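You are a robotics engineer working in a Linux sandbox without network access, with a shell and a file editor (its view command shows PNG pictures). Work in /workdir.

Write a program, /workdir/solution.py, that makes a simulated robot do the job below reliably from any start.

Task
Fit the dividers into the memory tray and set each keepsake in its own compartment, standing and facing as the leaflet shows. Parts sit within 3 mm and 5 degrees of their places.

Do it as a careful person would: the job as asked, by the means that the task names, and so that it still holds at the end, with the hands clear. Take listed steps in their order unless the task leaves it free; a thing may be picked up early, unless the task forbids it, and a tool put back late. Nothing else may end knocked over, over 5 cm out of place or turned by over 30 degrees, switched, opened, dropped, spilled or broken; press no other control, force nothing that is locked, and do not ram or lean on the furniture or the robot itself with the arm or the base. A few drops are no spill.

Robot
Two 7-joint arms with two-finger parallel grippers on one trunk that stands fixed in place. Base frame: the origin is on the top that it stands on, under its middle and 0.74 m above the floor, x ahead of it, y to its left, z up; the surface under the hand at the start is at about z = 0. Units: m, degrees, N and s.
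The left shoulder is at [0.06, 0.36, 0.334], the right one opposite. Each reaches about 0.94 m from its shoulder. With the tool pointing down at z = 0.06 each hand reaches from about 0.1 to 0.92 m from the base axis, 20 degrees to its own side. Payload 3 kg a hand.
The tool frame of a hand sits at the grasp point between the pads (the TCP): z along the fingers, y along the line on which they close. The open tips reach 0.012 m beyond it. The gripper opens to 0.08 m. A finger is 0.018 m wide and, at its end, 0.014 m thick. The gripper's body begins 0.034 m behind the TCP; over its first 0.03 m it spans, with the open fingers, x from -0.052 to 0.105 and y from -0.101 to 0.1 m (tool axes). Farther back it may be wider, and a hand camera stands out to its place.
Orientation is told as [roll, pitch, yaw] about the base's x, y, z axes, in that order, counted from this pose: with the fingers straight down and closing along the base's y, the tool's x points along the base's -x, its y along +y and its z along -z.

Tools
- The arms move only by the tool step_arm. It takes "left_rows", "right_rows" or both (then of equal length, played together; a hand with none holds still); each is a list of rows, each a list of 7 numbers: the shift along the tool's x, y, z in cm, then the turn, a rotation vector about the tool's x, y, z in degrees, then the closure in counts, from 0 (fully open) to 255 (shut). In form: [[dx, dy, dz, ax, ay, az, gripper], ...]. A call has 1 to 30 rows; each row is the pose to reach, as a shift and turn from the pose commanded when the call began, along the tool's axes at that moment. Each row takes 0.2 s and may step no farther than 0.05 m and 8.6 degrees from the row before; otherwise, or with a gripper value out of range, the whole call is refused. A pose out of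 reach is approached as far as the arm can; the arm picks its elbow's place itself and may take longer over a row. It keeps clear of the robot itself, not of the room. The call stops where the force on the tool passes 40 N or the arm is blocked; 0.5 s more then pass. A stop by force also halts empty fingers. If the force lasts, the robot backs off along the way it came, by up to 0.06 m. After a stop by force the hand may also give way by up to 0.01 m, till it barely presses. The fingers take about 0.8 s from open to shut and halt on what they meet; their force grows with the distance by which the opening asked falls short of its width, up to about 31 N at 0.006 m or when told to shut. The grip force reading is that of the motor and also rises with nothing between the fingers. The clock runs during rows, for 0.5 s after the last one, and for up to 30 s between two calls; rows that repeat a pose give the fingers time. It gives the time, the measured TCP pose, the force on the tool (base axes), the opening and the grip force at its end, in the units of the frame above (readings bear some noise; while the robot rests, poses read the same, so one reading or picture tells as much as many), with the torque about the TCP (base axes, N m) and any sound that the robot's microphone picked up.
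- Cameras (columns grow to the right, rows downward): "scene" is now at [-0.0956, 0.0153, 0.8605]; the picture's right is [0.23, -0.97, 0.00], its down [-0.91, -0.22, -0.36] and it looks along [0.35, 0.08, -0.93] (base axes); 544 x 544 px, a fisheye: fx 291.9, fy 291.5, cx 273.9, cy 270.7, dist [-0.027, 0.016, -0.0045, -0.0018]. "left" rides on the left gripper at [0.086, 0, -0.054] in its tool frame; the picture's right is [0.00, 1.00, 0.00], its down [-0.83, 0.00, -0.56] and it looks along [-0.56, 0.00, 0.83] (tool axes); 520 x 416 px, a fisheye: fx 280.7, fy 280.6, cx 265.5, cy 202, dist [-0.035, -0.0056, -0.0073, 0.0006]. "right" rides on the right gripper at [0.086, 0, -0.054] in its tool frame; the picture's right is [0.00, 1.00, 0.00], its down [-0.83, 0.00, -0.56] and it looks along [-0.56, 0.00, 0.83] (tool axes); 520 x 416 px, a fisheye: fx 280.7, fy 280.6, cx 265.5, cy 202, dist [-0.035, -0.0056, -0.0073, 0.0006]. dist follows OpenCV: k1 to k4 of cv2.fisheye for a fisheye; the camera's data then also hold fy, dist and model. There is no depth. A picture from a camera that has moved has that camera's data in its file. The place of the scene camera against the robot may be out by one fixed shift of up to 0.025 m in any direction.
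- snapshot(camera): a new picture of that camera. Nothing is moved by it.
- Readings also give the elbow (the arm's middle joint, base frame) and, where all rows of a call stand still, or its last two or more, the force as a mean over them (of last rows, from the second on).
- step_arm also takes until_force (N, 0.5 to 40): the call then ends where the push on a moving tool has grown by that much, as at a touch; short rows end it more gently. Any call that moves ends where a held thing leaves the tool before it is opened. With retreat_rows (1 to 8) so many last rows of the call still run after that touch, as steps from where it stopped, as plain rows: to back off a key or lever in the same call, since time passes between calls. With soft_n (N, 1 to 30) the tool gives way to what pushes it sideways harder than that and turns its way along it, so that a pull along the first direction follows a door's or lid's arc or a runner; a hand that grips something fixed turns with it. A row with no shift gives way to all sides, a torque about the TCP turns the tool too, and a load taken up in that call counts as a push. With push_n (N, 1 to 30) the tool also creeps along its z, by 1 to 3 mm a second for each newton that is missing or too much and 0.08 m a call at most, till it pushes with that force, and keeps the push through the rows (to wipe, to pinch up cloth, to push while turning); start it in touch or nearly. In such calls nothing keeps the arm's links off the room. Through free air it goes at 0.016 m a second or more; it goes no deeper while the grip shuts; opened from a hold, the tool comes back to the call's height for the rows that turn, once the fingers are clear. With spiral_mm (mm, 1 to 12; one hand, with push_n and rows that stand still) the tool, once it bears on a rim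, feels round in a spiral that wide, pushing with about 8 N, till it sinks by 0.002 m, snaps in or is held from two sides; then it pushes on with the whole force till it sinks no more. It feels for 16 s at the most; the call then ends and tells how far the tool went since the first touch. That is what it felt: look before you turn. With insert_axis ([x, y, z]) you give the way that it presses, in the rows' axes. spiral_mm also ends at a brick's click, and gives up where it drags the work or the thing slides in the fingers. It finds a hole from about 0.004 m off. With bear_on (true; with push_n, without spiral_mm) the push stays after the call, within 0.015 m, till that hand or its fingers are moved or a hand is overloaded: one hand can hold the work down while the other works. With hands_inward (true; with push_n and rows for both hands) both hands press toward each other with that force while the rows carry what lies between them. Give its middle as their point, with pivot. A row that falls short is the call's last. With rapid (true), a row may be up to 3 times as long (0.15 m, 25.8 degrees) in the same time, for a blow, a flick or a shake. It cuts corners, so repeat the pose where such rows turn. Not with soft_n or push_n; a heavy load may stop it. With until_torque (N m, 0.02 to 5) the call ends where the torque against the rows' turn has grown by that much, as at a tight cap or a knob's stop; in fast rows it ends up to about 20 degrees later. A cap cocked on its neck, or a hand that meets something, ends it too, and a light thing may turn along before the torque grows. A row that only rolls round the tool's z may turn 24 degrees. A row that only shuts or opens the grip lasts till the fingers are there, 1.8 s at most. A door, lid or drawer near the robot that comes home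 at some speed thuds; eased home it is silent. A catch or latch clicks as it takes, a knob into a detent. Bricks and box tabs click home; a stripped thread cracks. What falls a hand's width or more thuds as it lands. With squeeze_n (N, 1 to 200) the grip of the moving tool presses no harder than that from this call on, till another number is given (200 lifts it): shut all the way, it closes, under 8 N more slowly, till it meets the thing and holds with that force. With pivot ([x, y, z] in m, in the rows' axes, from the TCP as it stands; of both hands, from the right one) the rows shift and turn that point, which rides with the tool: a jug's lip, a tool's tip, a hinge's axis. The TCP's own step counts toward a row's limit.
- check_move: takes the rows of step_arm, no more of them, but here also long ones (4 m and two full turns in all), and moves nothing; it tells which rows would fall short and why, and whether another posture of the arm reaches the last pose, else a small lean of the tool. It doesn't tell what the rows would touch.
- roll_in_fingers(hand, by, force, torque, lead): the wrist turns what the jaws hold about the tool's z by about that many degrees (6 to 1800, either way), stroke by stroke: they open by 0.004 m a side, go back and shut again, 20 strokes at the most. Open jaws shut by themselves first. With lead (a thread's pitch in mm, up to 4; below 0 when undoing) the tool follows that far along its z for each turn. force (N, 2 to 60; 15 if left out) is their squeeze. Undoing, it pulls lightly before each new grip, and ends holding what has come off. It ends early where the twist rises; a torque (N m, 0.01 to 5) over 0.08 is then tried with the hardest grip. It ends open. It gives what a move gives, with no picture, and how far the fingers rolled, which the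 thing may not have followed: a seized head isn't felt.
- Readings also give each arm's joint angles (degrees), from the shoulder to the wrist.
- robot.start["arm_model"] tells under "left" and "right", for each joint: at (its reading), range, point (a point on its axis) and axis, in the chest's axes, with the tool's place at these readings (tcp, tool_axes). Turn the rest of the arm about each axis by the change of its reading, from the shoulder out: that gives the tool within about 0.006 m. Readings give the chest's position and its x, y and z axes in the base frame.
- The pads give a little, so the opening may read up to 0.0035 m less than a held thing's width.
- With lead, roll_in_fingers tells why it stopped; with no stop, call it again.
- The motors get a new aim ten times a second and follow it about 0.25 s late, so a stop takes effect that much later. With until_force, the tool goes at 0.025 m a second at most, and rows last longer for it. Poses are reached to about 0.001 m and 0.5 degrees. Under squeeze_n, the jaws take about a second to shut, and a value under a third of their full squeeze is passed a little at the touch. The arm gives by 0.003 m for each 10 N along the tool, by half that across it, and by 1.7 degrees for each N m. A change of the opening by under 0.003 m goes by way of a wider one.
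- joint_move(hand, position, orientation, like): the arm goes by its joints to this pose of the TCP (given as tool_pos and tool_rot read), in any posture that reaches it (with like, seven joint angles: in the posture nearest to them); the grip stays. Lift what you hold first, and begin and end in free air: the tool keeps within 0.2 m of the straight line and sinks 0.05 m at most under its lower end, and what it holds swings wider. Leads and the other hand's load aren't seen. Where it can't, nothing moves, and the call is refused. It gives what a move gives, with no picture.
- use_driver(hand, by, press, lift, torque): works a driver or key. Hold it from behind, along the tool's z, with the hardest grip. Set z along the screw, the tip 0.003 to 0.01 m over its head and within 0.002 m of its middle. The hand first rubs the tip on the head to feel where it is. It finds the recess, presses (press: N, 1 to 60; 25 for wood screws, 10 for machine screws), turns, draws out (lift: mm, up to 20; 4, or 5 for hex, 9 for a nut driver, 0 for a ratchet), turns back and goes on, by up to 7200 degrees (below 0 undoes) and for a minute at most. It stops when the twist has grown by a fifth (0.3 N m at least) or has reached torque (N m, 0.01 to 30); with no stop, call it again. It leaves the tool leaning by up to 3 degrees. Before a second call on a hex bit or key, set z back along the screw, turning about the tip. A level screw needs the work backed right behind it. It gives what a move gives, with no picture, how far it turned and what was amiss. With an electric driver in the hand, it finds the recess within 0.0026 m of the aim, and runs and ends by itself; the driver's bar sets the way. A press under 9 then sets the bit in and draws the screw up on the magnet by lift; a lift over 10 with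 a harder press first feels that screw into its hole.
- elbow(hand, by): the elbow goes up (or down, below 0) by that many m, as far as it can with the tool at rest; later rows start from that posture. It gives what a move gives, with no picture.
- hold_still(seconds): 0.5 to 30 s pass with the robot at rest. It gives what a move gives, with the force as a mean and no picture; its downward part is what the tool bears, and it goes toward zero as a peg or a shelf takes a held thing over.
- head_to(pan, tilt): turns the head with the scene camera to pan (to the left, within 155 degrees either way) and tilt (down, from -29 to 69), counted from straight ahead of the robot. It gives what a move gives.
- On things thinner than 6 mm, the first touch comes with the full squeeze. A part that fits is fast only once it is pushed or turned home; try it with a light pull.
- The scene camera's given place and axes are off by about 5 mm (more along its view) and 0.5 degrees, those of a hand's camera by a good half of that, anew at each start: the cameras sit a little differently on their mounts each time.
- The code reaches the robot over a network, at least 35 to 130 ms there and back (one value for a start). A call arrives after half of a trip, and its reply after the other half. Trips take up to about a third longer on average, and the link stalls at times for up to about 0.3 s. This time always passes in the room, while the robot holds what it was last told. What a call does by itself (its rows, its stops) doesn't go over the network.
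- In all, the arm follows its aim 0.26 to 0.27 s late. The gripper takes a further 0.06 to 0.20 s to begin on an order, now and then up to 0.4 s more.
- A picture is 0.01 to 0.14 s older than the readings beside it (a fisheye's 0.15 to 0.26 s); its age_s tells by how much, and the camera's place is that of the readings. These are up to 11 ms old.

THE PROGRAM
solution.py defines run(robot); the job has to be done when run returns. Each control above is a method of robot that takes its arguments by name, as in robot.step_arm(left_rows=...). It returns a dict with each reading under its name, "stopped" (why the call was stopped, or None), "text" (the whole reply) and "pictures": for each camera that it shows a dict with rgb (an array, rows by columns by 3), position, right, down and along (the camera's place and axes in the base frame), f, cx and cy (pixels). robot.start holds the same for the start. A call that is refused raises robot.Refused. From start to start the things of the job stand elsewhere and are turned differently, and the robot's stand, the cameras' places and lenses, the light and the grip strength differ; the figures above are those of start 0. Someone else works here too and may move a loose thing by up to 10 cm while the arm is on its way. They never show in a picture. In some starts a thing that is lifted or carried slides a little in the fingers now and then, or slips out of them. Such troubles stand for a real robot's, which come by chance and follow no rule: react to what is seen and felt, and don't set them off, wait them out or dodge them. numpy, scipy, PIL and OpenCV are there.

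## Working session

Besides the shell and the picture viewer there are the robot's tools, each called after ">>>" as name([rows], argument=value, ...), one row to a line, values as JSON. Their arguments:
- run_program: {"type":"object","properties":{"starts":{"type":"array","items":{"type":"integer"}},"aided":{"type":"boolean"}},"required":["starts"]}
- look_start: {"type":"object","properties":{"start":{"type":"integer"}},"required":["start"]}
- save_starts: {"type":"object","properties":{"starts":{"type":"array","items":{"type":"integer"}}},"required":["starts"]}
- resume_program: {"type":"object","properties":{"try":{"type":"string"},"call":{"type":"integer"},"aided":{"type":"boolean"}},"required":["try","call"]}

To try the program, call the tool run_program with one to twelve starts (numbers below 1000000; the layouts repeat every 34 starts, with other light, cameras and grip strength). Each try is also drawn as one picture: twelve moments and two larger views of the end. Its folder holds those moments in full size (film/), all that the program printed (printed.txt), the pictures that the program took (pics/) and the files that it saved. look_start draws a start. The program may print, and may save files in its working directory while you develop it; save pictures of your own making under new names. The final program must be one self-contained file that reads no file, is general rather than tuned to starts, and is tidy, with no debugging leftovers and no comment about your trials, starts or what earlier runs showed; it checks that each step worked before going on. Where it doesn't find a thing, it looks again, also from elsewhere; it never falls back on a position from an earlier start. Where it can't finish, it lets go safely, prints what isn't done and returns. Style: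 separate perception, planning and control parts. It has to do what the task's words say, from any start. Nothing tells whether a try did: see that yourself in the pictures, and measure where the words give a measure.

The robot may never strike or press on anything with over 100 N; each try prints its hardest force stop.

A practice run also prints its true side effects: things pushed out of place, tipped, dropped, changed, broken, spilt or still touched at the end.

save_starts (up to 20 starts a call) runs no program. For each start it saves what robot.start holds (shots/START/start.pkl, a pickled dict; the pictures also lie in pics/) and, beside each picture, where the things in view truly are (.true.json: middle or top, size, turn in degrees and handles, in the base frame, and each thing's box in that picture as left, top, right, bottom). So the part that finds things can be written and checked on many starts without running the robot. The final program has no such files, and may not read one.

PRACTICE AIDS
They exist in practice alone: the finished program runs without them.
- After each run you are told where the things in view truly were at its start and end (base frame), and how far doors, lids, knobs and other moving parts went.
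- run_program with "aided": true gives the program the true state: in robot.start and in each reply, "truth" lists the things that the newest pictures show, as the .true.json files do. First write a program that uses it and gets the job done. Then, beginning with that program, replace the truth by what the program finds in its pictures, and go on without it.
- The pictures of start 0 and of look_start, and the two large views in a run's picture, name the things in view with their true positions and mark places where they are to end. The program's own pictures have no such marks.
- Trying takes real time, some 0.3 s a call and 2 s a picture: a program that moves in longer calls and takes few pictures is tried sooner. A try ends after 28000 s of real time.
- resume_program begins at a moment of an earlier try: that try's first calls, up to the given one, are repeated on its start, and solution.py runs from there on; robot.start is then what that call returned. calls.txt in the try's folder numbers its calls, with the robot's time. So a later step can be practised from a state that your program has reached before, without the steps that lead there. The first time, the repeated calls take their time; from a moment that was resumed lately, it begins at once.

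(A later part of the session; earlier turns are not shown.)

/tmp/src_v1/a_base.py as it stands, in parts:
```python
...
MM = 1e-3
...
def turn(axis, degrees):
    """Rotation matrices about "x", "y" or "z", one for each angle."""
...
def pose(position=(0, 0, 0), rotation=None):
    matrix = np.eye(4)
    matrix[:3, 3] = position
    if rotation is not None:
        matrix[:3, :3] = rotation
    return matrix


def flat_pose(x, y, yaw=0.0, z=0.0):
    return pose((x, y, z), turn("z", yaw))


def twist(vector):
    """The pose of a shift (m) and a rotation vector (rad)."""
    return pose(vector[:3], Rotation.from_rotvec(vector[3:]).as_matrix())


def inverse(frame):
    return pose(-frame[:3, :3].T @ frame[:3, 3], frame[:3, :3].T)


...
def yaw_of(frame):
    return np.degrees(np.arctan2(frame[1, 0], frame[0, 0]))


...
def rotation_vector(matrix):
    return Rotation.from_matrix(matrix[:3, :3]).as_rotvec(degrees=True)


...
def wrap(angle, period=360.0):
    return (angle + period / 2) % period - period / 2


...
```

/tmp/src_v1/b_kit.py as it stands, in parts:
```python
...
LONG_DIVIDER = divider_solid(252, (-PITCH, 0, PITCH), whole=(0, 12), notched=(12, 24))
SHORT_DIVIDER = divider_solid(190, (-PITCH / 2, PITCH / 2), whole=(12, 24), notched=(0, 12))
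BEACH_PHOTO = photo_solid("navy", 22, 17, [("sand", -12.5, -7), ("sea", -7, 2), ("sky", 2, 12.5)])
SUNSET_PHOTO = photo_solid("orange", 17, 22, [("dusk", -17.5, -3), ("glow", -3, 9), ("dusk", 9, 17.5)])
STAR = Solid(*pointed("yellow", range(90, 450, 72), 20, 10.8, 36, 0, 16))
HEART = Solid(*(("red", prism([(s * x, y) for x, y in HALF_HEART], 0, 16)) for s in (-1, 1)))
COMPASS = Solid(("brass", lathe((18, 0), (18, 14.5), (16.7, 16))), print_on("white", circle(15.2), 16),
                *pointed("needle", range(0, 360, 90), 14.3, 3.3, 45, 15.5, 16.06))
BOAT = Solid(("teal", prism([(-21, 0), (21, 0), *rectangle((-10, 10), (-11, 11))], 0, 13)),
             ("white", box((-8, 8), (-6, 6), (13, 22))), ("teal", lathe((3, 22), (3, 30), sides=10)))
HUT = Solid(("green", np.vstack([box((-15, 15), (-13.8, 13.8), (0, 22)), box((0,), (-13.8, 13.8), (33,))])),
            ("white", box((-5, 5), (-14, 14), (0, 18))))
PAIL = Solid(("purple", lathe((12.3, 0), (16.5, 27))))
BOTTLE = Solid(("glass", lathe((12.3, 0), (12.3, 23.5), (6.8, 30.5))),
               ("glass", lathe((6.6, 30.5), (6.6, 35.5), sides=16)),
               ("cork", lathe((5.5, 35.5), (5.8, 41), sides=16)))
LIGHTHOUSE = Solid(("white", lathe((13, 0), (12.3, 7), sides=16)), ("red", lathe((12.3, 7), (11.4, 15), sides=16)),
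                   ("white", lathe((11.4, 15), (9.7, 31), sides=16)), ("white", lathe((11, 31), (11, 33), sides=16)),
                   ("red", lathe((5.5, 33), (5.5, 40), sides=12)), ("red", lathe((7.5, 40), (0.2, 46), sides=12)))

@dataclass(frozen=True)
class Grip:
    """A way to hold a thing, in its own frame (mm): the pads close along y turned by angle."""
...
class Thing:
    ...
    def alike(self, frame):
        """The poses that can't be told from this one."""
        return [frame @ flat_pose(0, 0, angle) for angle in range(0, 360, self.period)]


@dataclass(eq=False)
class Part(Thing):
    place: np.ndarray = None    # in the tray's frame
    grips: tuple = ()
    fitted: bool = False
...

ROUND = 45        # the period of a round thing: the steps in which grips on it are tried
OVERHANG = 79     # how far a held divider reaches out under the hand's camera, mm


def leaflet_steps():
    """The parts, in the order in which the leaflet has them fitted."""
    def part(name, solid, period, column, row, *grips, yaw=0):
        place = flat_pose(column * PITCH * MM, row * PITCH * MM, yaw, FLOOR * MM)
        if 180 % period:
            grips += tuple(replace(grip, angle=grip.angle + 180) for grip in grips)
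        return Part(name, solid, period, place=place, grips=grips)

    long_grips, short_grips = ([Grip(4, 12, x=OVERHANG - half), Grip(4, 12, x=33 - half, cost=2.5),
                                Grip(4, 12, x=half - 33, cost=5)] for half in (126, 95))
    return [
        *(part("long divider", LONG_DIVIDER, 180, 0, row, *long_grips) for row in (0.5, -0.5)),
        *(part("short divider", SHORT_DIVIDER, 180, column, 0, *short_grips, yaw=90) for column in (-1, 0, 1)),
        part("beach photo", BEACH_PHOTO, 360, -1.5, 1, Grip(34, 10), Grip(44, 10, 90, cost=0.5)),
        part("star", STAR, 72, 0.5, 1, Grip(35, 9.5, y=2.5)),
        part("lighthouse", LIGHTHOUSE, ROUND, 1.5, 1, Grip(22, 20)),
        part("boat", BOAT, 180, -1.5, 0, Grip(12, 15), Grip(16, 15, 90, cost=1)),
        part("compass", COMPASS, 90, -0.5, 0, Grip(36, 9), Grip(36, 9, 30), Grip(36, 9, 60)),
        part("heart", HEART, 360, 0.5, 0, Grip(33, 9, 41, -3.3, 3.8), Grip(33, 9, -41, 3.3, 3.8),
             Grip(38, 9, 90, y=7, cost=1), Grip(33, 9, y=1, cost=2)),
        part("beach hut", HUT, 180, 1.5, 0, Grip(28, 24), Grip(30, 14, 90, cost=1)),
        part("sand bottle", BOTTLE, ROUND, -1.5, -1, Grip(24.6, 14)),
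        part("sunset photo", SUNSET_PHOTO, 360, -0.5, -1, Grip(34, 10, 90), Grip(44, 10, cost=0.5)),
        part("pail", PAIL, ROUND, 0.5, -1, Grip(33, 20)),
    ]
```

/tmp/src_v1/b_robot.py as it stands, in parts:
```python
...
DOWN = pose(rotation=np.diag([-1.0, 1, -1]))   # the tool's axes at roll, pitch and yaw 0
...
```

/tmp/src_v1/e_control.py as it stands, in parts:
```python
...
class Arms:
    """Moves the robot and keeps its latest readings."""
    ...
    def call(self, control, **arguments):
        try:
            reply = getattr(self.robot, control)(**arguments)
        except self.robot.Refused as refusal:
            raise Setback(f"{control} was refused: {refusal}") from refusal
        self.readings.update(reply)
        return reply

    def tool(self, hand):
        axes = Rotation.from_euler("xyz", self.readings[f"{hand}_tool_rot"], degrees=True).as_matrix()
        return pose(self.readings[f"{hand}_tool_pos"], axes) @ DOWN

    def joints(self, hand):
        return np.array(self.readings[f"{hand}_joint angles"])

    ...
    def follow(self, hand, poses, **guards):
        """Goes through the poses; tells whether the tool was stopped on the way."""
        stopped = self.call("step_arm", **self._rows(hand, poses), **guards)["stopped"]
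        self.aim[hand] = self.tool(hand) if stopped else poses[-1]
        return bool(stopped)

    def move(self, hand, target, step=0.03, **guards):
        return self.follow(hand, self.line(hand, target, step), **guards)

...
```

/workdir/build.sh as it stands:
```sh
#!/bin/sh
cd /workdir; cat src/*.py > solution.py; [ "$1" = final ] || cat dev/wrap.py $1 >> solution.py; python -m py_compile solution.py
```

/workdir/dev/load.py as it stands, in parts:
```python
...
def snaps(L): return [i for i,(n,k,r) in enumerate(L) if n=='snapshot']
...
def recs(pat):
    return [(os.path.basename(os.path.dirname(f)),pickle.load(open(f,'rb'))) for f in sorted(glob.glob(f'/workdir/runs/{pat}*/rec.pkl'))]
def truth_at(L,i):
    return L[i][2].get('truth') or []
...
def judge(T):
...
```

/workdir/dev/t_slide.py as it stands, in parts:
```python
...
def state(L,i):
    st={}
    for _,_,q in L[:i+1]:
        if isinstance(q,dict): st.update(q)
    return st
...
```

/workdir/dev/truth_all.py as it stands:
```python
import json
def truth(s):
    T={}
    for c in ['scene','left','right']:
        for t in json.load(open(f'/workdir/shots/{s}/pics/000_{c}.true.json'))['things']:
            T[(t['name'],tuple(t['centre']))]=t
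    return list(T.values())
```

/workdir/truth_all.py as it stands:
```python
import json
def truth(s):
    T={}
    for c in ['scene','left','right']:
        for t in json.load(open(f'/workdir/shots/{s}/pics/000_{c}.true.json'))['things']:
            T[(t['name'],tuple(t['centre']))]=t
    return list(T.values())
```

View /workdir/start0/pics/000_scene.png

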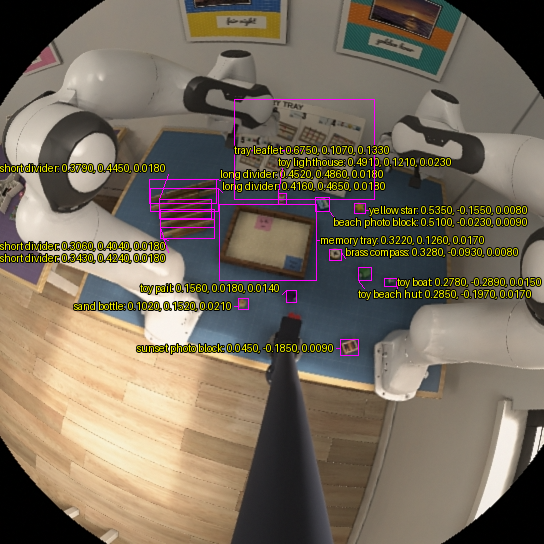

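```bash
cd /workdir; cp -r src /workdir/dev/src_v1; python - <<'E'
import re
def sub(f,a,b,n=1):
    s=open(f).read(); assert s.count(a)>=1,(f,a); open(f,'w').write(s.replace(a,b) if n==0 else s.replace(a,b,n))
k='src/b_kit.py'
sub(k,'''        return [frame @ flat_pose(0, 0, angle) for angle in range(0, 360, self.period)]
''','''        return [frame @ flat_pose(0, 0, angle) for angle in range(0, 360, self.period)]

    def turned_like(self, frame, model):
        """The pose that can't be told from the frame and is nearest to the model."""
        angle = yaw_of(inverse(frame) @ model)
        return frame @ flat_pose(0, 0, angle if self.period == ROUND else angle - wrap(angle, self.period))
''')
sub(k,'''ROUND = 45        # the period of a round thing: the steps in which grips on it are tried
OVERHANG = 79     # how far a held divider reaches out under the hand's camera, mm


''','')
sub(k,'''@dataclass(frozen=True)
class Grip:''','''ROUND = 45   # the period of a round thing: the steps in which grips on it are tried


@dataclass(frozen=True)
class Grip:''')
s=open(k).read()
i=s.index('    long_grips, short_grips =')
s=s[:i]+'''    long_grips = [Grip(4, 10.5, x=x, cost=cost) for x, cost in ((0, 0), (-40, 2), (40, 3), (-93, 5), (93, 6))]
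    short_grips = [Grip(4, 10.5, x=x, cost=cost) for x, cost in ((-8, 0), (-62, 3), (62, 5))]
    return [
        *(part("long divider", LONG_DIVIDER, 180, 0, row, *long_grips) for row in (0.5, -0.5)),
        *(part("short divider", SHORT_DIVIDER, 180, column, 0, *short_grips, yaw=90) for column in (-1, 0, 1)),
        part("beach photo", BEACH_PHOTO, 360, -1.5, 1, Grip(34, 7), Grip(44, 7, 90, cost=0.5)),
        part("star", STAR, 72, 0.5, 1, Grip(35, 6.5, y=2.5)),
        part("lighthouse", LIGHTHOUSE, ROUND, 1.5, 1, Grip(22, 16)),
        part("boat", BOAT, 180, -1.5, 0, Grip(12, 14.5), Grip(16, 14.5, 90, cost=1)),
        part("compass", COMPASS, 90, -0.5, 0, Grip(36, 6.5), Grip(36, 6.5, 30), Grip(36, 6.5, 60)),
        part("heart", HEART, 360, 0.5, 0, Grip(33, 6.5, 41, -3.3, 3.8), Grip(33, 6.5, -41, 3.3, 3.8),
             Grip(38, 6.5, 90, y=7, cost=1), Grip(33, 6.5, y=1, cost=2)),
        part("beach hut", HUT, 180, 1.5, 0, Grip(28, 19), Grip(30, 12, 90, cost=1)),
        part("sand bottle", BOTTLE, ROUND, -1.5, -1, Grip(24.6, 9)),
        part("sunset photo", SUNSET_PHOTO, 360, -0.5, -1, Grip(34, 7, 90), Grip(44, 7, cost=0.5)),
        part("pail", PAIL, ROUND, 0.5, -1, Grip(33, 15)),
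    ]
'''
open(k,'w').write(s)
E
cat dev/t_furn.py dev/t_surv.py dev/t_plan.py; python - <<'E'
exec(open('/workdir/dev/load.py').read())
L=recs('013_start22')[0][1]
for i,(n,k,r) in enumerate(L):
    if n=='step_arm' and isinstance(r,dict) and r['stopped']: print(i,r['stopped']); 
    if i>200: break
print([ (k,v) for k,v in L[60][2].items() if k not in('pictures','truth','text','belief')][:30])
print({t['name']:t['size'] for t in truth(0)+truth(8)})
E
```

```text
exec(open('/workdir/dev/load.py').read())
for s in map(int,sys.argv[1:]):
    st=pickle.load(open(f'shots/{s}/start.pkl','rb')); t=time.time()
    sc=Scene(); cam=Camera(); v=View(st['pictures']['scene'],cam,sc.table,balls_of(st))
    sc.table=v.table=measure_table(v); sc.find_furniture(v)
    out=[s,sc.table.low.round(2),sc.table.high.round(2)]
    T=truth(s)
    for th,name in ((sc.tray,'memory tray'),(sc.leaflet,'tray leaflet')):
        tt=[x for x in T if x['name']==name]
        if tt: out+=[th.name,((th.pose[:2,3]-tt[0]['centre'][:2])*1000).round(),round(wrap(yaw_of(th.pose)-tt[0]['yaw']),1)]
    D=[x for x in T if 'divider' in x['name']]
    if len(D)==5: out+=['holder',((sc.holder.pose[:2,3]-np.mean([d['centre'][:2] for d in D],0))*1000).round(),round(wrap(yaw_of(sc.holder.pose)-D[0]['yaw'],180),1)]
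    print(*out,round(time.time()-t,1)); save(f"f{s}",draw(v,sc.solids(),1)[60:400])
exec(open('/workdir/dev/load.py').read())
for s in map(int,sys.argv[1:]):
    st=pickle.load(open(f'shots/{s}/start.pkl','rb'))
    sc=Scene(); cam=Camera(); v=View(st['pictures']['scene'],cam,sc.table,balls_of(st))
    sc.table=v.table=measure_table(v); T=truth(s)
    sc.tray.pose=tpose([x for x in T if x['name']=='memory tray'][0]); sc.align_head(v); sc.table=v.table=measure_table(v)
    sc.find_furniture(v); sc.find_dividers(v); t=time.time(); sc.survey(v); t=time.time()-t
    out=[]; errs=[]; cl=[]
    for p in sc.parts:
        tt=[x for x in T if x['name']==NAMES[p.name]]
        if not tt: out.append(f'[{p.name} no truth {None if p.pose is None else p.pose[:2,3].round(2)}]'); continue
        if p.pose is None:
            c=np.array([tt[0]['centre']]); px=v.project(c); vis=v.usable(px)[0] and v.trace(px,[])[1][0]==MAT
            out.append(f'{p.name} '+('MISSING' if vis else 'hid')); continue
        e=min(np.linalg.norm(p.pose[:2,3]-x['centre'][:2]) for x in tt)*1000
        if e>15: out.append(f'{p.name} WRONG {e:.0f}'+('' if p.is_divider else f' {p.pose[:2,3].round(2)} c{p.dbg.clarity:.1f} v{p.dbg.visible:.1f}'))
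        else: errs.append(e); cl.append(9 if p.is_divider else p.dbg.clarity)
    print(s,(cam.shift*1000).round(),len(sc.dbg),f'{max(errs):.0f} c{min(cl):.1f}',*out,round(t,1))
exec(open('/workdir/dev/load.py').read())
def true_scene(s):
    st=pickle.load(open(f'shots/{s}/start.pkl','rb'))
    sc=Scene(); cam=Camera(); v=View(st['pictures']['scene'],cam,sc.table,balls_of(st))
    sc.table=v.table=measure_table(v); T=truth(s)
    sc.tray.pose=tpose([x for x in T if x['name']=='memory tray'][0]); sc.align_head(v); sc.table=v.table=measure_table(v)
    sc.find_furniture(v); sc.find_dividers(v); sc.survey(v)
    sc.tray.pose=tpose([x for x in T if x['name']=='memory tray'][0])
    for p in sc.parts:
        tt=[x for x in T if x['name']==NAMES[p.name]]
        if tt and not p.is_divider: p.pose=tpose(tt[0])
    return sc
def cached_scene(s):
    f=f'/tmp/scene{s}.pkl'
    if not os.path.exists(f):
        sc=true_scene(s); pickle.dump((sc.table.low,sc.table.high,[t.pose for t in (sc.tray,sc.holder,sc.leaflet,*sc.parts)]),open(f,'wb'))
    lo,hi,P=pickle.load(open(f,'rb')); sc=Scene(); sc.table=Table(lo,hi)
    for t,p in zip((sc.tray,sc.holder,sc.leaflet,*sc.parts),P): t.pose=p
    return sc
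if __name__=='__main__':
  for s in map(int,sys.argv[1:]):
    sc=cached_scene(s); pl=Planner(sc); out=[]; t0=time.time()
    for p in sc.parts:
        if p.pose is None: out.append('?'); continue
        for k in range(4):
            t=time.time(); m=pl.next_move(p); t=time.time()-t
            if m is None: out.append(f'[NONE {p.name} {p.pose[:2,3].round(2)}]'); break
            load=load_of(m.part.solid,inverse(m.hold))
            a=Space(sc,m.hand).path(PARKED,m.pick.joints); b=Space(sc,m.hand,load=load).path(m.pick.joints,m.place.joints)
            ln=np.degrees(np.arcsin(-m.hold[2,0]));out.append(f"{m.hand[0]}{m.cost:.0f}"+(f'/{ln:.0f}' if abs(ln)>1 else '')+(f'g{m.grip.cost:.0f}' if m.grip.cost>.9 else '')+(f'T{t:.0f}' if t>8 else '')+(f'^{m.place.lift*1000:.0f}' if m.place.lift and len(sys.argv)<4 else '')+('' if m.final else f'(stage {m.part.name} {m.part.pose[:2,3].round(2)} {tilt_of(m.hold@DOWN):.0f})')+('' if a and b and len(a)+len(b)==2 else f'<{a and len(a)},{b and len(b)}>'))
            m.part.pose=m.place.frame
            if m.final: break
        p.pose=sc.target(p); p.fitted=True
    print(s,*out,round(time.time()-t0),flush=True)
67 stopped in row 10 (right hand): the force on the tool changed by as much as was asked; the commanded pose now lies on the row's line, as far along as the tool got
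68 stopped in row 5 (right hand): the force on the tool changed by as much as was asked; the commanded pose now lies on the row's line, as far along as the tool got
129 stopped in row 4 (right hand): the force on the tool changed by as much as was asked; the commanded pose now lies on the row's line, as far along as the tool got
130 stopped in row 6 (right hand): the force on the tool changed by as much as was asked; the commanded pose now lies on the row's line, as far along as the tool got
131 stopped in row 4 (right hand): the force on the tool changed by as much as was asked; the commanded pose now lies on the row's line, as far along as the tool got
162 stopped in row 5 (right hand): the force on the tool changed by as much as was asked; the commanded pose now lies on the row's line, as far along as the tool got
163 stopped in row 25 (right hand): the force on the tool changed by as much as was asked; the commanded pose now lies on the row's line, as far along as the tool got
194 stopped in row 5 (right hand): the force on the tool changed by as much as was asked; the commanded pose now lies on the row's line, as far along as the tool got
195 stopped in row 5 (right hand): the force on the tool changed by as much as was asked; the commanded pose now lies on the row's line, as far along as the tool got
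196 stopped in row 8 (right hand): the force on the tool changed by as much as was asked; the commanded pose now lies on the row's line, as far along as the tool got
[('stopped', None), ('t', 105.7), ('left_tool_pos', [0.3528, 0.3604, 0.7057]), ('left_tool_rot', [0.0, 0.0, -0.1]), ('left_force', [0.6, 0.5, 0.6]), ('left_mean force', [-0.01, 0.09, 0.21]), ('left_moment', [0.01, 0.03, 0.02]), ('left_grip_width', 0.0801), ('left_grasp_force', 0.1), ('left_joint angles', [0.4, -30.0, -0.3, 90.0, -0.2, 120.0, 0.1]), ('left_elbow', [-0.0237, 0.3571, 0.6468]), ('right_tool_pos', [0.3233, 0.0184, 0.0621]), ('right_tool_rot', [0.1, -1.3, -173.5]), ('right_force', [0.3, 0.3, -0.2]), ('right_mean force', [0.06, 0.18, -0.25]), ('right_moment', [0.0, 0.03, 0.0]), ('right_grip_width', 0.0035), ('right_grasp_force', 24.8), ('right_joint angles', [50.6, 18.2, 4.0, 143.4, -1.1, 19.4, -131.0]), ('right_elbow', [0.167, -0.2197, 0.6111]), ("right joints allow a turn about the tool's z of", [290.0, -120.0]), ('chest position', [-0.0001, 0.0, 0.334]), ('chest axes', [[1.0, 0.0, 0.0], [0.0, 1.0, 0.0], [0.0, 0.0, 1.0]]), ('head pan, tilt', [-0.1, 68.8])]
{'memory tray': [0.27, 0.208, 0.034], 'long divider': [0.252, 0.004, 0.024], 'short divider': [0.19, 0.004, 0.024], 'beach photo block': [0.044, 0.034, 0.017], 'yellow star': [0.038, 0.036, 0.016], 'toy lighthouse': [0.026, 0.026, 0.046], 'toy boat': [0.042, 0.022, 0.03], 'brass compass': [0.036, 0.036, 0.016], 'toy beach hut': [0.03, 0.028, 0.033], 'sand bottle': [0.025, 0.025, 0.041], 'sunset photo block': [0.034, 0.044, 0.017], 'toy pail': [0.033, 0.033, 0.027], 'tray leaflet': [0.42, 0.193, 0.265], 'heart keepsake': [0.038, 0.034, 0.016]}
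```

```bash
cd /workdir; for s in 22 31 33; do echo == $s; grep -E "over|near in|far in|  down [TF]|home" runs/013_start$s/notes.txt | sed 's/  */ /g' | cut -c1-110 | grep -E "True" ; done
```

```text
== 22
[67] down True [ 0.22 -0.75 5.79 0.21 0.45 6.66] [-1.1 -0.4 1.8] [ 0.02 -0.1 0. ]
[68] home True [ 0.01 -0.43 5.82 0.01 0.77 6.26] [-0.5 0.3 0.6] [ 0.04 -0.01 -0.03]
[129] down True [-0.08 -0.6 19.48 -0.09 0.15 20.24] [-0.7 0.2 0. ] [-0.03 -0.01 -0.02]
[130] down True [-0.6 0.45 16.18 -0.61 0.53 16.94] [-0.5 -0. 0. ] [-0.03 0.03 -0.02]
[131] home True [-0.38 0.23 15.94 -0.38 0.31 17.03] [-3.6 -0.2 1.3] [-0.01 -0.03 -0.03]
[162] down True [ 0.17 0.01 9.85 0.16 0.4 11.2 ] [-0.8 0.5 -0.1] [ 0.05 0.05 -0.04]
[163] home True [-1.13 0.19 -1.22 -1.13 -0.43 -1.86] [ 0.4 1. -0.5] [-0.01 -0.09 0.02]
[194] down True [ 0.16 1.25 18.76 0.16 0.28 20.07] [ 1.7 -0.5 0.8] [-0. 0.08 -0.01]
[195] down True [ 0.38 0.95 17.67 0.38 -0.36 17.98] [ 2.5 -1.8 -0.4] [-0.04 -0.01 0.03]
[196] home True [ 0.49 0.51 15.34 0.49 -0.11 14.99] [ 0.6 -0.4 0. ] [0.01 0.03 0. ]
== 31
[68] home True [-0.31 -0.41 -1.7 -0.32 -0.23 0.49] [ 0.6 -1.8 -0.1] [-0.02 -0.02 -0.03]
[100] down True [ 0.63 -0.19 6.55 0.62 -1.48 6.15] [-0.3 0.9 -0.1] [0.03 0.03 0.03]
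[101] home True [ 0.42 -0.27 6.55 0.41 -1.55 6.15] [ 0. -0.5 -0.2] [0. 0.03 0.07]
[133] home True [-0.12 0.14 2.48 -0.12 -0.6 1.46] [-1. 0.6 1.4] [ 0.01 0.12 -0.03]
[165] home True [-0.4 -0.33 1.32 -0.4 -0.19 0.4 ] [-0.3 -0.3 0.7] [-0.06 0.1 0. ]
[198] home True [-1.09 -0.6 1.59 -1.09 -0.38 0.54] [-0.5 0.2 1.2] [-0. 0.07 0.02]
== 33
[67] home True [ 0.77 -0.66 0.04 0.77 -1.27 0.08] [ 0.3 -0. 1. ] [0.02 0.04 0.05]
[99] down True [-0.36 0.03 4.8 -0.36 -0.3 5.39] [0.4 2.1 1. ] [ 0.05 -0.25 0.05]
[100] home True [-0.31 -0.08 4.94 -0.31 -0.41 5.09] [0.1 0.3 0.7] [ 0.03 -0.15 0.04]
[138] far in True [ 1. 0.21 22.43 1. 0.58 22.35] [-1.4 -0.5 0.8] [ 0. -0.05 0.02]
[141] home True [-0.83 0.02 2.21 -0.83 0.06 1.47] [0.2 0.5 0.6] [-0.04 0.09 -0.06]
[174] home True [ 0.1 0.68 0.87 0.1 0.51 -0.32] [-0.7 1.1 0.1] [-0.02 0.03 0.07]
```

```bash
cd /workdir; python - <<'E'
exec(open('/workdir/dev/load.py').read())
for n,L in recs('013'):
    S=snaps(L); print(n, judge(truth_at(L,S[-1])))
L=recs('013_start22')[0][1]
for i in list(range(122,138))+list(range(188,200)):
    n,k,r=L[i]
    if n=='snapshot': print(i,[(t['centre'],t['foot_top_z'],t['tilt'],t['yaw']) for t in truth_at(L,i) if t['name']=='short divider' and abs(t['centre'][1])<0.25],r['right_tool_pos'],r['right_tool_rot'])
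    elif n=='step_arm': print(i,r['stopped'] and r['stopped'][:20],r['right_tool_pos'],r['right_tool_rot'],r['right_force'],r['right_moment'],r['right_grip_width'])
E
```

```text
013_start18 long di -0.1,0.0 | !!long di 3.4,-7.9,z-1 -7° t9 | !!short d -0.1,-1.0,z3 1° t6 | !!short d -6.9,-2.2,z5 2° t8 | !!short d -15.8,-1.6,z7 2° t7 | beach p 0.8,-0.2 | star 1.8,-0.7 -1° | lightho 0.8,1.3 | boat -2.1,0.7 | compass -1.1,0.9 -1° | heart 0.0,0.1 | beach h 0.1,-0.8 | !!sand bo 5.2,-2.1 | !!sunset  11.4,-5.7 5° | pail -1.8,-1.0
013_start22 long di 0.8,0.1 | long di 0.2,-0.3 t2 | short d 0.5,-0.6 | short d 0.0,0.0 -1° | !!short d 2.4,-0.8,z6 -1° t5 | !!beach p 3.2,2.4 -2° | !!star 2.7,-0.0 -1° | !!lightho -2.8,-0.5 | !!boat -2.5,1.7 | !!compass -2.0,2.0 -1° | !!heart 0.3,0.2 7° | beach h -0.2,0.7 | !!sand bo 1.1,2.8 | sunset  1.0,-1.8 -3° | !!pail 3.5,-1.7
013_start31 long di 0.4,0.3 | long di 0.8,0.6 | short d 0.6,-0.5 -1° | short d -0.1,-1.0 -1° | short d -0.7,-0.5 | beach p 0.9,1.4 | star -2.4,0.0 -1° | lightho 1.7,1.4 | boat 1.2,0.8 | compass -0.4,-0.6 | !!heart -0.2,3.7 3° | beach h -1.9,1.3 1° | !!sand bo -2.0,3.7 | sunset  1.2,0.6 1° | pail 0.8,1.0
013_start33 long di -0.7,0.2 | long di -0.3,-0.1 | !!short d 0.1,-61.0 | short d 0.1,1.0 | short d -0.4,0.7 | beach p -0.1,-0.9 | !!star -3.6,-4.4 1° | lightho -0.9,0.7 | !!boat -2.3,2.0 1° | compass -1.3,-1.6 1° | heart 1.3,1.6 3° | beach h 1.6,1.1 -1° | sand bo -2.1,-1.4 | sunset  -0.6,1.0 | !!pail 1.9,2.2Traceback (most recent call last):
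  File "<stdin>", line 7, in <module>
KeyError: 'right_tool_pos'
```

```bash
cd /workdir; python - <<'E'
exec(open('/workdir/dev/t_slide.py').read().split("if __name__")[0])
L=recs('013_start22')[0][1]
for i in list(range(122,136))+list(range(186,201)):
    n,k,r=L[i]; st=state(L,i)
    if n=='snapshot': print(i,[(t['name'][:2],t['centre'],t['foot_top_z'],t['tilt'],t['yaw']) for t in truth_at(L,i) if ('divider' in t['name'] or 'memory' in t['name']) and np.linalg.norm(np.array(t['centre'])-st['right_tool_pos'])<0.11])
    elif n=='step_arm': print(i,r['stopped'] and r['stopped'][:20],st['right_tool_pos'],st['right_tool_rot'],st['right_force'],st['right_moment'],st['right_grip_width'])
E
sed -n '/^\[12[0-9]\]\|^\[13[0-9]\]\|^\[18[0-9]\]\|^\[19[0-9]\]/p' runs/013_start22/notes.txt
```

```text
122 [('me', [0.273, 0.044, 0.017], [0.0, 0.034], 0, -174.0), ('lo', [0.269, 0.074, 0.022], [0.01, 0.034], 0, 6.0), ('lo', [0.276, 0.013, 0.022], [0.01, 0.034], 0, 6.0), ('sh', [0.335, 0.049, 0.055], [0.04, 0.07], 2, -84.0)]
123 None [0.3358, 0.0361, 0.0666] [0.0, -1.6, 96.3] [-0.4, 0.3, 0.2] [0.0, 0.0, 0.01] 0.0031
124 None [0.3358, 0.0361, 0.0666] [0.0, -1.6, 95.8] [0.0, -0.2, -0.1] [-0.01, -0.02, -0.01] 0.0031
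125 None [0.3358, 0.0361, 0.0665] [0.0, -1.6, 96.3] [-0.5, -0.1, -0.3] [0.02, 0.02, 0.03] 0.0031
126 None [0.3348, 0.0359, 0.0609] [0.0, -1.6, 96.3] [0.0, -0.1, -0.1] [0.0, -0.01, 0.01] 0.0031
127 [('me', [0.273, 0.044, 0.017], [0.0, 0.034], 0, -174.0), ('lo', [0.269, 0.074, 0.022], [0.01, 0.034], 0, 6.0), ('lo', [0.276, 0.013, 0.022], [0.01, 0.034], 0, 6.0), ('sh', [0.333, 0.051, 0.049], [0.034, 0.064], 2, -84.0)]
128 None [0.3362, 0.037, 0.0582] [-0.3, 0.6, 96.4] [-0.4, -0.6, -1.0] [0.04, 0.0, 0.03] 0.0031
129 stopped in row 4 (ri [0.336, 0.0369, 0.0566] [-0.3, 0.6, 96.4] [-0.6, -0.8, -0.3] [0.03, -0.01, 0.01] 0.0031
130 stopped in row 6 (ri [0.3353, 0.0363, 0.0533] [-0.3, 0.6, 96.2] [-0.4, -0.6, -0.3] [-0.01, -0.01, 0.01] 0.0031
131 stopped in row 4 (ri [0.3355, 0.0365, 0.0532] [-0.3, 0.5, 96.2] [0.1, -3.7, 1.0] [0.05, 0.01, 0.0] 0.0031
132 None [0.3345, 0.0376, 0.0533] [-0.2, 1.0, 96.2] [0.8, -0.2, 0.2] [0.01, 0.0, 0.02] 0.0086
133 None [0.3352, 0.0381, 0.0776] [-0.2, 1.0, 96.2] [-0.5, 0.2, 0.5] [0.0, -0.02, 0.02] 0.0086
134 None [0.3355, 0.0329, 0.1091] [0.1, -0.2, 96.2] [-0.1, 1.2, -0.5] [0.0, -0.02, 0.01] 0.0086
135 [('lo', [0.276, 0.013, 0.022], [0.01, 0.034], 0, 6.0), ('sh', [0.334, 0.051, 0.022], [0.01, 0.034], 0, -84.0)]
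186 None [0.2121, 0.0202, 0.0672] [0.3, -0.8, 96.3] [-0.7, -0.6, -0.3] [0.02, -0.02, 0.0] 0.0034
187 [('me', [0.273, 0.044, 0.017], [0.0, 0.034], 0, -174.0), ('lo', [0.269, 0.074, 0.022], [0.01, 0.034], 0, 6.0), ('lo', [0.276, 0.013, 0.022], [0.01, 0.034], 0, 6.0), ('sh', [0.272, 0.043, 0.022], [0.01, 0.034], 0, -84.0), ('sh', [0.21, 0.037, 0.055], [0.042, 0.068], 1, -84.0)]
188 None [0.2121, 0.0192, 0.0649] [-0.1, -0.8, 96.3] [-0.9, 0.1, -1.2] [0.0, 0.01, 0.01] 0.0034
189 None [0.2131, 0.0183, 0.0651] [-0.2, -0.8, 96.3] [0.1, -0.7, 0.2] [0.0, -0.02, 0.02] 0.0034
190 None [0.2122, 0.0196, 0.0651] [0.3, -1.3, 95.8] [0.1, -0.9, 0.4] [0.0, 0.01, 0.0] 0.0034
191 None [0.2121, 0.0191, 0.0595] [0.3, -1.3, 95.8] [0.1, -0.3, -0.4] [0.01, 0.01, 0.0] 0.0034
192 [('me', [0.273, 0.044, 0.017], [0.0, 0.034], 0, -174.0), ('lo', [0.269, 0.074, 0.022], [0.01, 0.034], 0, 6.0), ('lo', [0.276, 0.013, 0.022], [0.01, 0.034], 0, 6.0), ('sh', [0.272, 0.043, 0.022], [0.01, 0.034], 0, -84.0), ('sh', [0.21, 0.036, 0.048], [0.034, 0.062], 1, -84.0)]
193 None [0.2114, 0.0203, 0.0554] [0.5, 1.4, 95.9] [0.9, 0.3, 0.8] [-0.15, 0.0, 0.01] 0.0034
194 stopped in row 5 (ri [0.2116, 0.0202, 0.0548] [0.4, 1.1, 95.9] [0.4, 0.8, 1.2] [-0.08, 0.0, -0.01] 0.0034
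195 stopped in row 5 (ri [0.212, 0.0206, 0.0533] [0.4, 1.4, 95.8] [1.6, 1.8, 0.0] [0.01, -0.03, 0.03] 0.0034
196 stopped in row 8 (ri [0.212, 0.0208, 0.0507] [0.1, 1.6, 96.0] [0.4, -0.3, 0.4] [-0.03, 0.02, 0.0] 0.0034
197 None [0.2122, 0.0196, 0.0506] [0.0, 1.1, 96.0] [-0.4, 0.8, 0.5] [0.0, 0.0, 0.02] 0.0089
198 None [0.2127, 0.0203, 0.0765] [0.0, 1.1, 96.0] [0.2, -0.7, -0.1] [-0.01, 0.0, -0.03] 0.0089
199 None [0.2114, 0.0212, 0.1085] [-0.1, 0.1, 96.4] [0.3, -0.1, -0.2] [0.0, -0.01, -0.01] 0.0089
200 [('lo', [0.275, 0.013, 0.022], [0.01, 0.034], 0, 6.0), ('sh', [0.272, 0.043, 0.022], [0.01, 0.034], 0, -84.0), ('sh', [0.211, 0.035, 0.037], [0.016, 0.058], 5, -84.0)]
[122]   see tray [272.6  44.    0. ] -173.66 c4.4 v0.54 e0.83
[122]   held [ 1.7  0.  -0.1] [ 0.   -0.09 -0.01] e0.90
[125]    over None [ 0.24 -0.02 26.29  0.07  0.38 34.35] [0. 0. 0.] [0. 0. 0.]
[126]    near in False [ 0.15  0.99 20.69 -0.02  1.4  28.75] [-0.1 -0.5  0.2] [-0.03  0.02 -0.02]
[128]    far in False [-0.01 -0.81 21.08 -0.01 -0.06 21.84] [-0.5 -0.  -0.7] [-0.02 -0.02  0.  ]
[129]    down True [-0.08 -0.6  19.48 -0.09  0.15 20.24] [-0.7  0.2  0. ] [-0.03 -0.01 -0.02]
[130]    down True [-0.6   0.45 16.18 -0.61  0.53 16.94] [-0.5 -0.   0. ] [-0.03  0.03 -0.02]
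[131]    home True [-0.38  0.23 15.94 -0.38  0.31 17.03] [-3.6 -0.2  1.3] [-0.01 -0.03 -0.03]
[132]   released 0.0086 [ 0.8  -0.2   0.2   0.01  0.    0.02]
[135]   see tray [272.4  43.9   0. ] -173.65 c4.3 v0.72 e0.91
[135]   see short divider [334.5  49.9  10. ] 96.64 c1.3 v0.96 e0.51
[135]   error [0.9 0.3 0. ] 0.3
[135] short divider right 2.8 True Grip(width=4, tips=12, angle=0, x=-16, y=0, cost=0)
[138]   see short divider [270.2 291.8   6. ] 103.45 c2.8 v1.00 e0.99
[180]   held [-0.6  0.3  0.8] [ 0.01 -0.1  -0.08] e0.97
[184]   see tray [272.3  43.9   0. ] -173.66 c4.1 v0.62 e0.87
[184]   held [-0.9 -0.3 -0.1] [ 0.01 -1.32 -0.06] e0.77
[187]   see tray [272.   43.9   0. ] -173.67 c4.0 v0.45 e0.90
[187]   held [-0.1  0.1  0.3] [-0.01 -0.08 -0.01] e0.84
[190]    over None [ 0.66  0.8  25.82  0.43 -0.5  35.08] [0. 0. 0.] [0. 0. 0.]
[191]    near in False [ 0.18  0.96 20.22 -0.06 -0.34 29.48] [ 0.6 -0.1 -0.8] [-0.   -0.01  0.  ]
[193]    far in False [ 0.15  1.49 19.77  0.15  0.5  20.09] [ 1.1 -0.9  0.4] [0.01 0.15 0.01]
[194]    down True [ 0.16  1.25 18.76  0.16  0.28 20.07] [ 1.7 -0.5  0.8] [-0.    0.08 -0.01]
[195]    down True [ 0.38  0.95 17.67  0.38 -0.36 17.98] [ 2.5 -1.8 -0.4] [-0.04 -0.01  0.03]
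[196]    home True [ 0.49  0.51 15.34  0.49 -0.11 14.99] [ 0.6 -0.4  0. ] [0.01 0.03 0.  ]
[197]   released 0.0089 [-0.4   0.8   0.5   0.    0.    0.02]
```

```bash
cd /workdir; cat > dev/x10.py <<'E'

def _run(robot):
    a=Arms(robot); h='right'
    C=a.tool(h); 
    T=pose((0.33,-0.03,0.2),DOWN[:3,:3])
    a.move(h,T)
    def rep(tag):
        e=inverse(a.aim[h])@a.tool(h); d=inverse(T)@a.aim[h]; m=inverse(T)@a.tool(h)
        print(tag,'cmd',(d[:3,3]*1000).round(1),rotation_vector(d).round(2),'meas',(m[:3,3]*1000).round(1),rotation_vector(m).round(2),a.joints(h))
    rep('start')
    for axis,steps in ((5,[0.1,0.1,0.1,0.2,0.5,-0.1,-0.1,-0.1,-0.2,-0.5,0.3,-0.3,0.3,-0.3]),(1,[0.2,0.2,0.2,0.5,1,-0.2,-0.2,-0.2,-0.5,-1,0.6,-0.6,0.6,-0.6]),(2,[0.2,0.2,0.5,1,3,3,-0.2,-0.2,-0.5,-1,-3,-3.8])):
        for s in steps:
            v=np.zeros(6); v[axis]=s*MM if axis<3 else np.radians(s)
            a.follow(h,[a.aim[h]@twist(v)]); rep(f'ax{axis} {s}')
    a.call('hold_still',seconds=3); rep('held')
    a.follow(h,[a.aim[h]]*3); rep('still')
E
./build.sh dev/x10.py
```

```text
(no output)
```

>>> run_program(starts=[0])

```text
start 0: the program ran to its end; ended at 39 s after 43 calls; force stops 0; side effects: none; picture: runs/014_start0/film.png
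truly, at the start (base frame, m): memory tray middle [0.322, 0.126, 0.017], turned -90.0 degrees; long divider middle [0.416, 0.465, 0.018], turned -61.0 degrees; long divider middle [0.452, 0.486, 0.018], turned -61.0 degrees; short divider middle [0.306, 0.404, 0.018], turned -61.0 degrees; short divider middle [0.343, 0.424, 0.018], turned -61.0 degrees; short divider middle [0.379, 0.445, 0.018], turned -61.0 degrees; beach photo block middle [0.51, -0.023, 0.009], turned 32.0 degrees; yellow star middle [0.535, -0.155, 0.008], turned -66.0 degrees; toy lighthouse middle [0.491, 0.121, 0.023], turned 137.0 degrees; toy boat middle [0.278, -0.289, 0.015], turned 113.0 degrees; brass compass middle [0.328, -0.093, 0.008], turned -16.0 degrees; toy beach hut middle [0.285, -0.197, 0.017], turned -138.0 degrees; sand bottle middle [0.102, 0.152, 0.021], turned -15.0 degrees; sunset photo block middle [0.045, -0.185, 0.009], turned -150.0 degrees; toy pail middle [0.156, 0.018, 0.014], turned -79.0 degrees; tray leaflet middle [0.675, 0.107, 0.133], turned -94.0 degrees
truly, at the end (base frame, m): memory tray middle [0.322, 0.126, 0.017], turned -90.0 degrees; long divider middle [0.416, 0.465, 0.018], turned -61.0 degrees; long divider middle [0.452, 0.486, 0.018], turned -61.0 degrees; short divider middle [0.306, 0.404, 0.018], turned -61.0 degrees; short divider middle [0.343, 0.424, 0.018], turned -61.0 degrees; short divider middle [0.379, 0.445, 0.018], turned -61.0 degrees; beach photo block middle [0.51, -0.023, 0.009], turned 32.0 degrees; yellow star middle [0.535, -0.155, 0.008], turned -66.0 degrees; toy lighthouse middle [0.491, 0.121, 0.023], turned 137.0 degrees; toy boat middle [0.278, -0.289, 0.015], turned 113.0 degrees; brass compass middle [0.328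, -0.093, 0.008], turned -16.0 degrees; heart keepsake middle [0.09, -0.006, 0.008], turned -97.0 degrees; toy beach hut middle [0.285, -0.197, 0.017], turned -138.0 degrees; sand bottle middle [0.102, 0.152, 0.021], turned -15.0 degrees; sunset photo block middle [0.045, -0.185, 0.009], turned -150.0 degrees; toy pail middle [0.156, 0.018, 0.014], turned -79.0 degrees
[43] still cmd [ 0.   0.  -0.8] [0. 0. 0.] meas [-0.3  0.8 -1.2] [0. 0. 0.] [ 17.9  -9.8  33.7 149.8   8.7  38.7  44.4] | real 20 {'step_arm': 18, 'hold_still': 1}
```

```bash
cd /workdir; sed 's/  */ /g' runs/014_start0/notes.txt
```

```text
[1] start cmd [0. 0. 0.] [0. 0. 0.] meas [1. 1.6 0.2] [0.1 0. 0.1] [ 17.8 -9.5 34. 149.8 8.3 38.5 45. ]
[2] ax5 0.1 cmd [0. 0. 0.] [0. 0. 0.1] meas [0.5 1.2 0. ] [0. 0. 0.] [ 17.9 -9.6 33.8 149.9 8.6 38.4 44.6]
[3] ax5 0.1 cmd [0. 0. 0.] [0. 0. 0.2] meas [0.4 0.4 0.3] [0. 0. 0.] [ 17.9 -9.7 33.8 150. 8.7 38.4 44.4]
[4] ax5 0.1 cmd [0. 0. 0.] [0. 0. 0.3] meas [0.5 0.5 0.3] [0. 0. 0.] [ 17.9 -9.7 33.8 150. 8.7 38.4 44.5]
[5] ax5 0.2 cmd [0. 0. 0.] [0. 0. 0.5] meas [0.4 0.4 0.3] [0. 0. 0.5] [ 17.8 -9.7 33.8 150. 8.7 38.4 45. ]
[6] ax5 0.5 cmd [0. 0. 0.] [0. 0. 1.] meas [0.4 0.4 0.4] [0. 0. 1.] [ 17.7 -9.7 33.9 150. 8.7 38.4 45.5]
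[7] ax5 -0.1 cmd [0. 0. 0.] [0. 0. 0.9] meas [0.5 0.5 0.4] [0. 0. 1.] [ 17.7 -9.7 33.9 150. 8.7 38.4 45.4]
[8] ax5 -0.1 cmd [0. 0. 0.] [0. 0. 0.8] meas [ 0.1 0.5 -0.9] [0. 0. 1.] [ 17.8 -9.8 33.8 149.9 8.8 38.6 45.4]
[9] ax5 -0.1 cmd [0. 0. 0.] [0. 0. 0.7] meas [0. 0.3 0.4] [0. 0. 0.8] [ 17.8 -9.6 33.9 150. 8.7 38.4 45.2]
[10] ax5 -0.2 cmd [0. 0. 0.] [0. 0. 0.5] meas [0.1 0.3 0.4] [0. 0. 0.5] [ 17.8 -9.6 33.8 150. 8.7 38.4 45. ]
[11] ax5 -0.5 cmd [0. 0. 0.] [0. 0. 0.] meas [0.1 0.3 0.4] [0. 0. 0.] [ 17.9 -9.6 33.8 150. 8.6 38.4 44.5]
[12] ax5 0.3 cmd [0. 0. 0.] [0. 0. 0.3] meas [0.1 0.3 0.5] [0. 0. 0.] [ 17.9 -9.6 33.8 150. 8.6 38.4 44.5]
[13] ax5 -0.3 cmd [0. 0. 0.] [0. 0. 0.] meas [0.1 0.3 0.4] [0. 0. 0.] [ 17.9 -9.6 33.8 150. 8.6 38.4 44.5]
[14] ax5 0.3 cmd [0. 0. 0.] [0. 0. 0.3] meas [0.1 0.3 0.4] [0. 0. 0.] [ 17.9 -9.6 33.8 150. 8.6 38.4 44.5]
[15] ax5 -0.3 cmd [0. 0. 0.] [0. 0. 0.] meas [0.1 0.3 0.4] [0. 0. 0.] [ 17.9 -9.6 33.8 150. 8.6 38.4 44.5]
[16] ax1 0.2 cmd [0. 0.2 0. ] [0. 0. 0.] meas [0.1 0.3 0.4] [0. 0. 0.] [ 17.9 -9.6 33.8 150. 8.6 38.4 44.5]
[17] ax1 0.2 cmd [0. 0.4 0. ] [0. 0. 0.] meas [0.1 0.3 0.4] [0. 0. 0.] [ 17.9 -9.6 33.8 150. 8.6 38.4 44.5]
[18] ax1 0.2 cmd [0. 0.6 0. ] [0. 0. 0.] meas [0.1 0.3 0.5] [0. 0. 0.] [ 17.9 -9.6 33.8 150. 8.6 38.4 44.5]
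[19] ax1 0.5 cmd [0. 1.1 0. ] [0. 0. 0.] meas [-0.5 1.6 0.4] [0. 0.1 0. ] [ 17.8 -9.3 33.8 149.7 8.4 38.4 44.7]
[20] ax1 1 cmd [0. 2.1 0. ] [0. 0. 0.] meas [-0.1 2.5 -0.5] [0. 0. 0.] [ 17.8 -9.4 33.9 149.6 8.4 38.6 44.8]
[21] ax1 -0.2 cmd [0. 1.9 0. ] [0. 0. 0.] meas [-0.2 2.6 0.5] [0. 0.1 0. ] [ 17.8 -9.2 33.9 149.6 8.3 38.4 44.9]
[22] ax1 -0.2 cmd [0. 1.7 0. ] [0. 0. 0.] meas [-0.6 1.7 0.7] [0. 0. 0.] [ 17.8 -9.3 33.8 149.7 8.4 38.4 44.7]
[23] ax1 -0.2 cmd [0. 1.5 0. ] [0. 0. 0.] meas [-0.4 1.6 -0.5] [0. 0. 0.] [ 17.8 -9.5 33.8 149.7 8.5 38.6 44.6]
[24] ax1 -0.5 cmd [0. 1. 0.] [0. 0. 0.] meas [-0.4 1.5 -0.4] [0. 0. 0.] [ 17.8 -9.5 33.8 149.7 8.5 38.6 44.6]
[25] ax1 -1 cmd [0. 0. 0.] [0. 0. 0.] meas [ 0.3 0.3 -0.4] [0. 0. 0.] [ 17.9 -9.8 33.7 149.9 8.7 38.5 44.4]
[26] ax1 0.6 cmd [0. 0.6 0. ] [0. 0. 0.] meas [ 0.3 0.3 -0.3] [0. 0. 0.] [ 17.9 -9.7 33.7 149.9 8.7 38.6 44.4]
[27] ax1 -0.6 cmd [0. 0. 0.] [0. 0. 0.] meas [ 0.3 0.3 -0.3] [0. 0. 0.] [ 17.9 -9.7 33.7 149.9 8.7 38.6 44.4]
[28] ax1 0.6 cmd [0. 0.6 0. ] [0. 0. 0.] meas [-0.7 0.7 -0.3] [0. 0.1 0. ] [ 17.8 -9.6 33.7 149.8 8.6 38.6 44.5]
[29] ax1 -0.6 cmd [0. 0. 0.] [0. 0. 0.] meas [-0.6 0.7 -0.3] [0. 0. 0.] [ 17.8 -9.6 33.7 149.8 8.6 38.6 44.5]
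[30] ax2 0.2 cmd [0. 0. 0.2] [0. 0. 0.] meas [-0.6 0.7 -0.3] [0. 0. 0.] [ 17.8 -9.6 33.7 149.8 8.6 38.6 44.5]
[31] ax2 0.2 cmd [0. 0. 0.4] [0. 0. 0.] meas [ 0.4 0.5 -0.3] [0. 0. 0.] [ 17.9 -9.8 33.7 149.9 8.7 38.5 44.4]
[32] ax2 0.5 cmd [0. 0. 0.9] [0. 0. 0.] meas [0.5 0.4 0.9] [0. 0.1 0. ] [ 17.9 -9.6 33.8 150. 8.6 38.4 44.5]
[33] ax2 1 cmd [0. 0. 1.9] [0. 0. 0.] meas [0.4 0.5 1.8] [0. 0.1 0. ] [ 17.8 -9.4 33.8 150. 8.5 38.2 44.6]
[34] ax2 3 cmd [0. 0. 4.9] [0. 0. 0.] meas [0.3 0.5 5.5] [-0. 0.1 0.1] [ 17.7 -8.8 33.9 150.1 8.1 37.5 44.9]
[35] ax2 3 cmd [0. 0. 7.9] [0. 0. 0.] meas [ 0. -0.3 7.8] [0. 0.1 0. ] [ 17.6 -8.5 33.9 150.3 7.9 37.1 44.9]
[36] ax2 -0.2 cmd [0. 0. 7.7] [0. 0. 0.] meas [-0.1 -0.2 7.6] [0. 0. 0.] [ 17.6 -8.6 33.9 150.3 7.9 37.1 44.9]
[37] ax2 -0.2 cmd [0. 0. 7.5] [0. 0. 0.] meas [-0.1 -0.2 7.6] [0. 0. 0.] [ 17.6 -8.6 33.9 150.3 7.9 37.1 44.9]
[38] ax2 -0.5 cmd [0. 0. 7.] [0. 0. 0.] meas [-0.8 0. 6.5] [0. 0. 0.] [ 17.6 -8.6 33.9 150.1 7.9 37.3 44.9]
[39] ax2 -1 cmd [0. 0. 6.] [0. 0. 0.] meas [-1.4 0. 5.4] [0. 0. 0.] [ 17.6 -8.7 33.8 150.1 8. 37.5 44.8]
[40] ax2 -3 cmd [0. 0. 3.] [0. 0. 0.] meas [-0.8 -0.1 2.9] [0. 0. 0.] [ 17.7 -9.2 33.8 150. 8.3 37.9 44.6]
[41] ax2 -3.8 cmd [ 0. 0. -0.8] [0. 0. 0.] meas [-0.4 0.9 -1.4] [0. 0. 0.] [ 17.9 -9.8 33.7 149.8 8.7 38.7 44.4]
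[42] held cmd [ 0. 0. -0.8] [0. 0. 0.] meas [-0.3 0.8 -1.2] [0. 0. 0.] [ 17.9 -9.8 33.7 149.8 8.7 38.7 44.4]
[43] still cmd [ 0. 0. -0.8] [0. 0. 0.] meas [-0.3 0.8 -1.2] [0. 0. 0.] [ 17.9 -9.8 33.7 149.8 8.7 38.7 44.4]
```

```bash
cd /workdir; cat > dev/x10.py <<'E'

def _run(robot):
    a=Arms(robot); h='right'
    T=pose((0.33,-0.03,0.2),turn('z',37.0)@turn('y',1.3)@DOWN[:3,:3])
    a.move(h,T); a.follow(h,[T]*4)
    def rep():
        m=a.tool(h)
        return np.array([*(m[:3,3]-T[:3,3])*1000,*rotation_vector(m@inverse(T))])
    for axis,step in ((0,.2),(1,.2),(2,.2),(3,.1),(5,.1)):
        out=[]
        for k in [*range(16),*range(14,-1,-1)]:
            v=np.zeros(6); v[axis]=k*step*MM if axis<3 else np.radians(k*step)
            P=pose(T[:3,3])@twist(v)@pose(-T[:3,3])@T
            a.follow(h,[P]*2); out.append([k*step,*rep()])
        out=np.array(out)
        print('axis',axis)
        for j in range(7): print('cmd x y z rx ry rz'.split()[j].ljust(3),' '.join(f'{x:4.1f}' for x in out[:,j]))
E
./build.sh dev/x10.py
```

```text
(no output)
```

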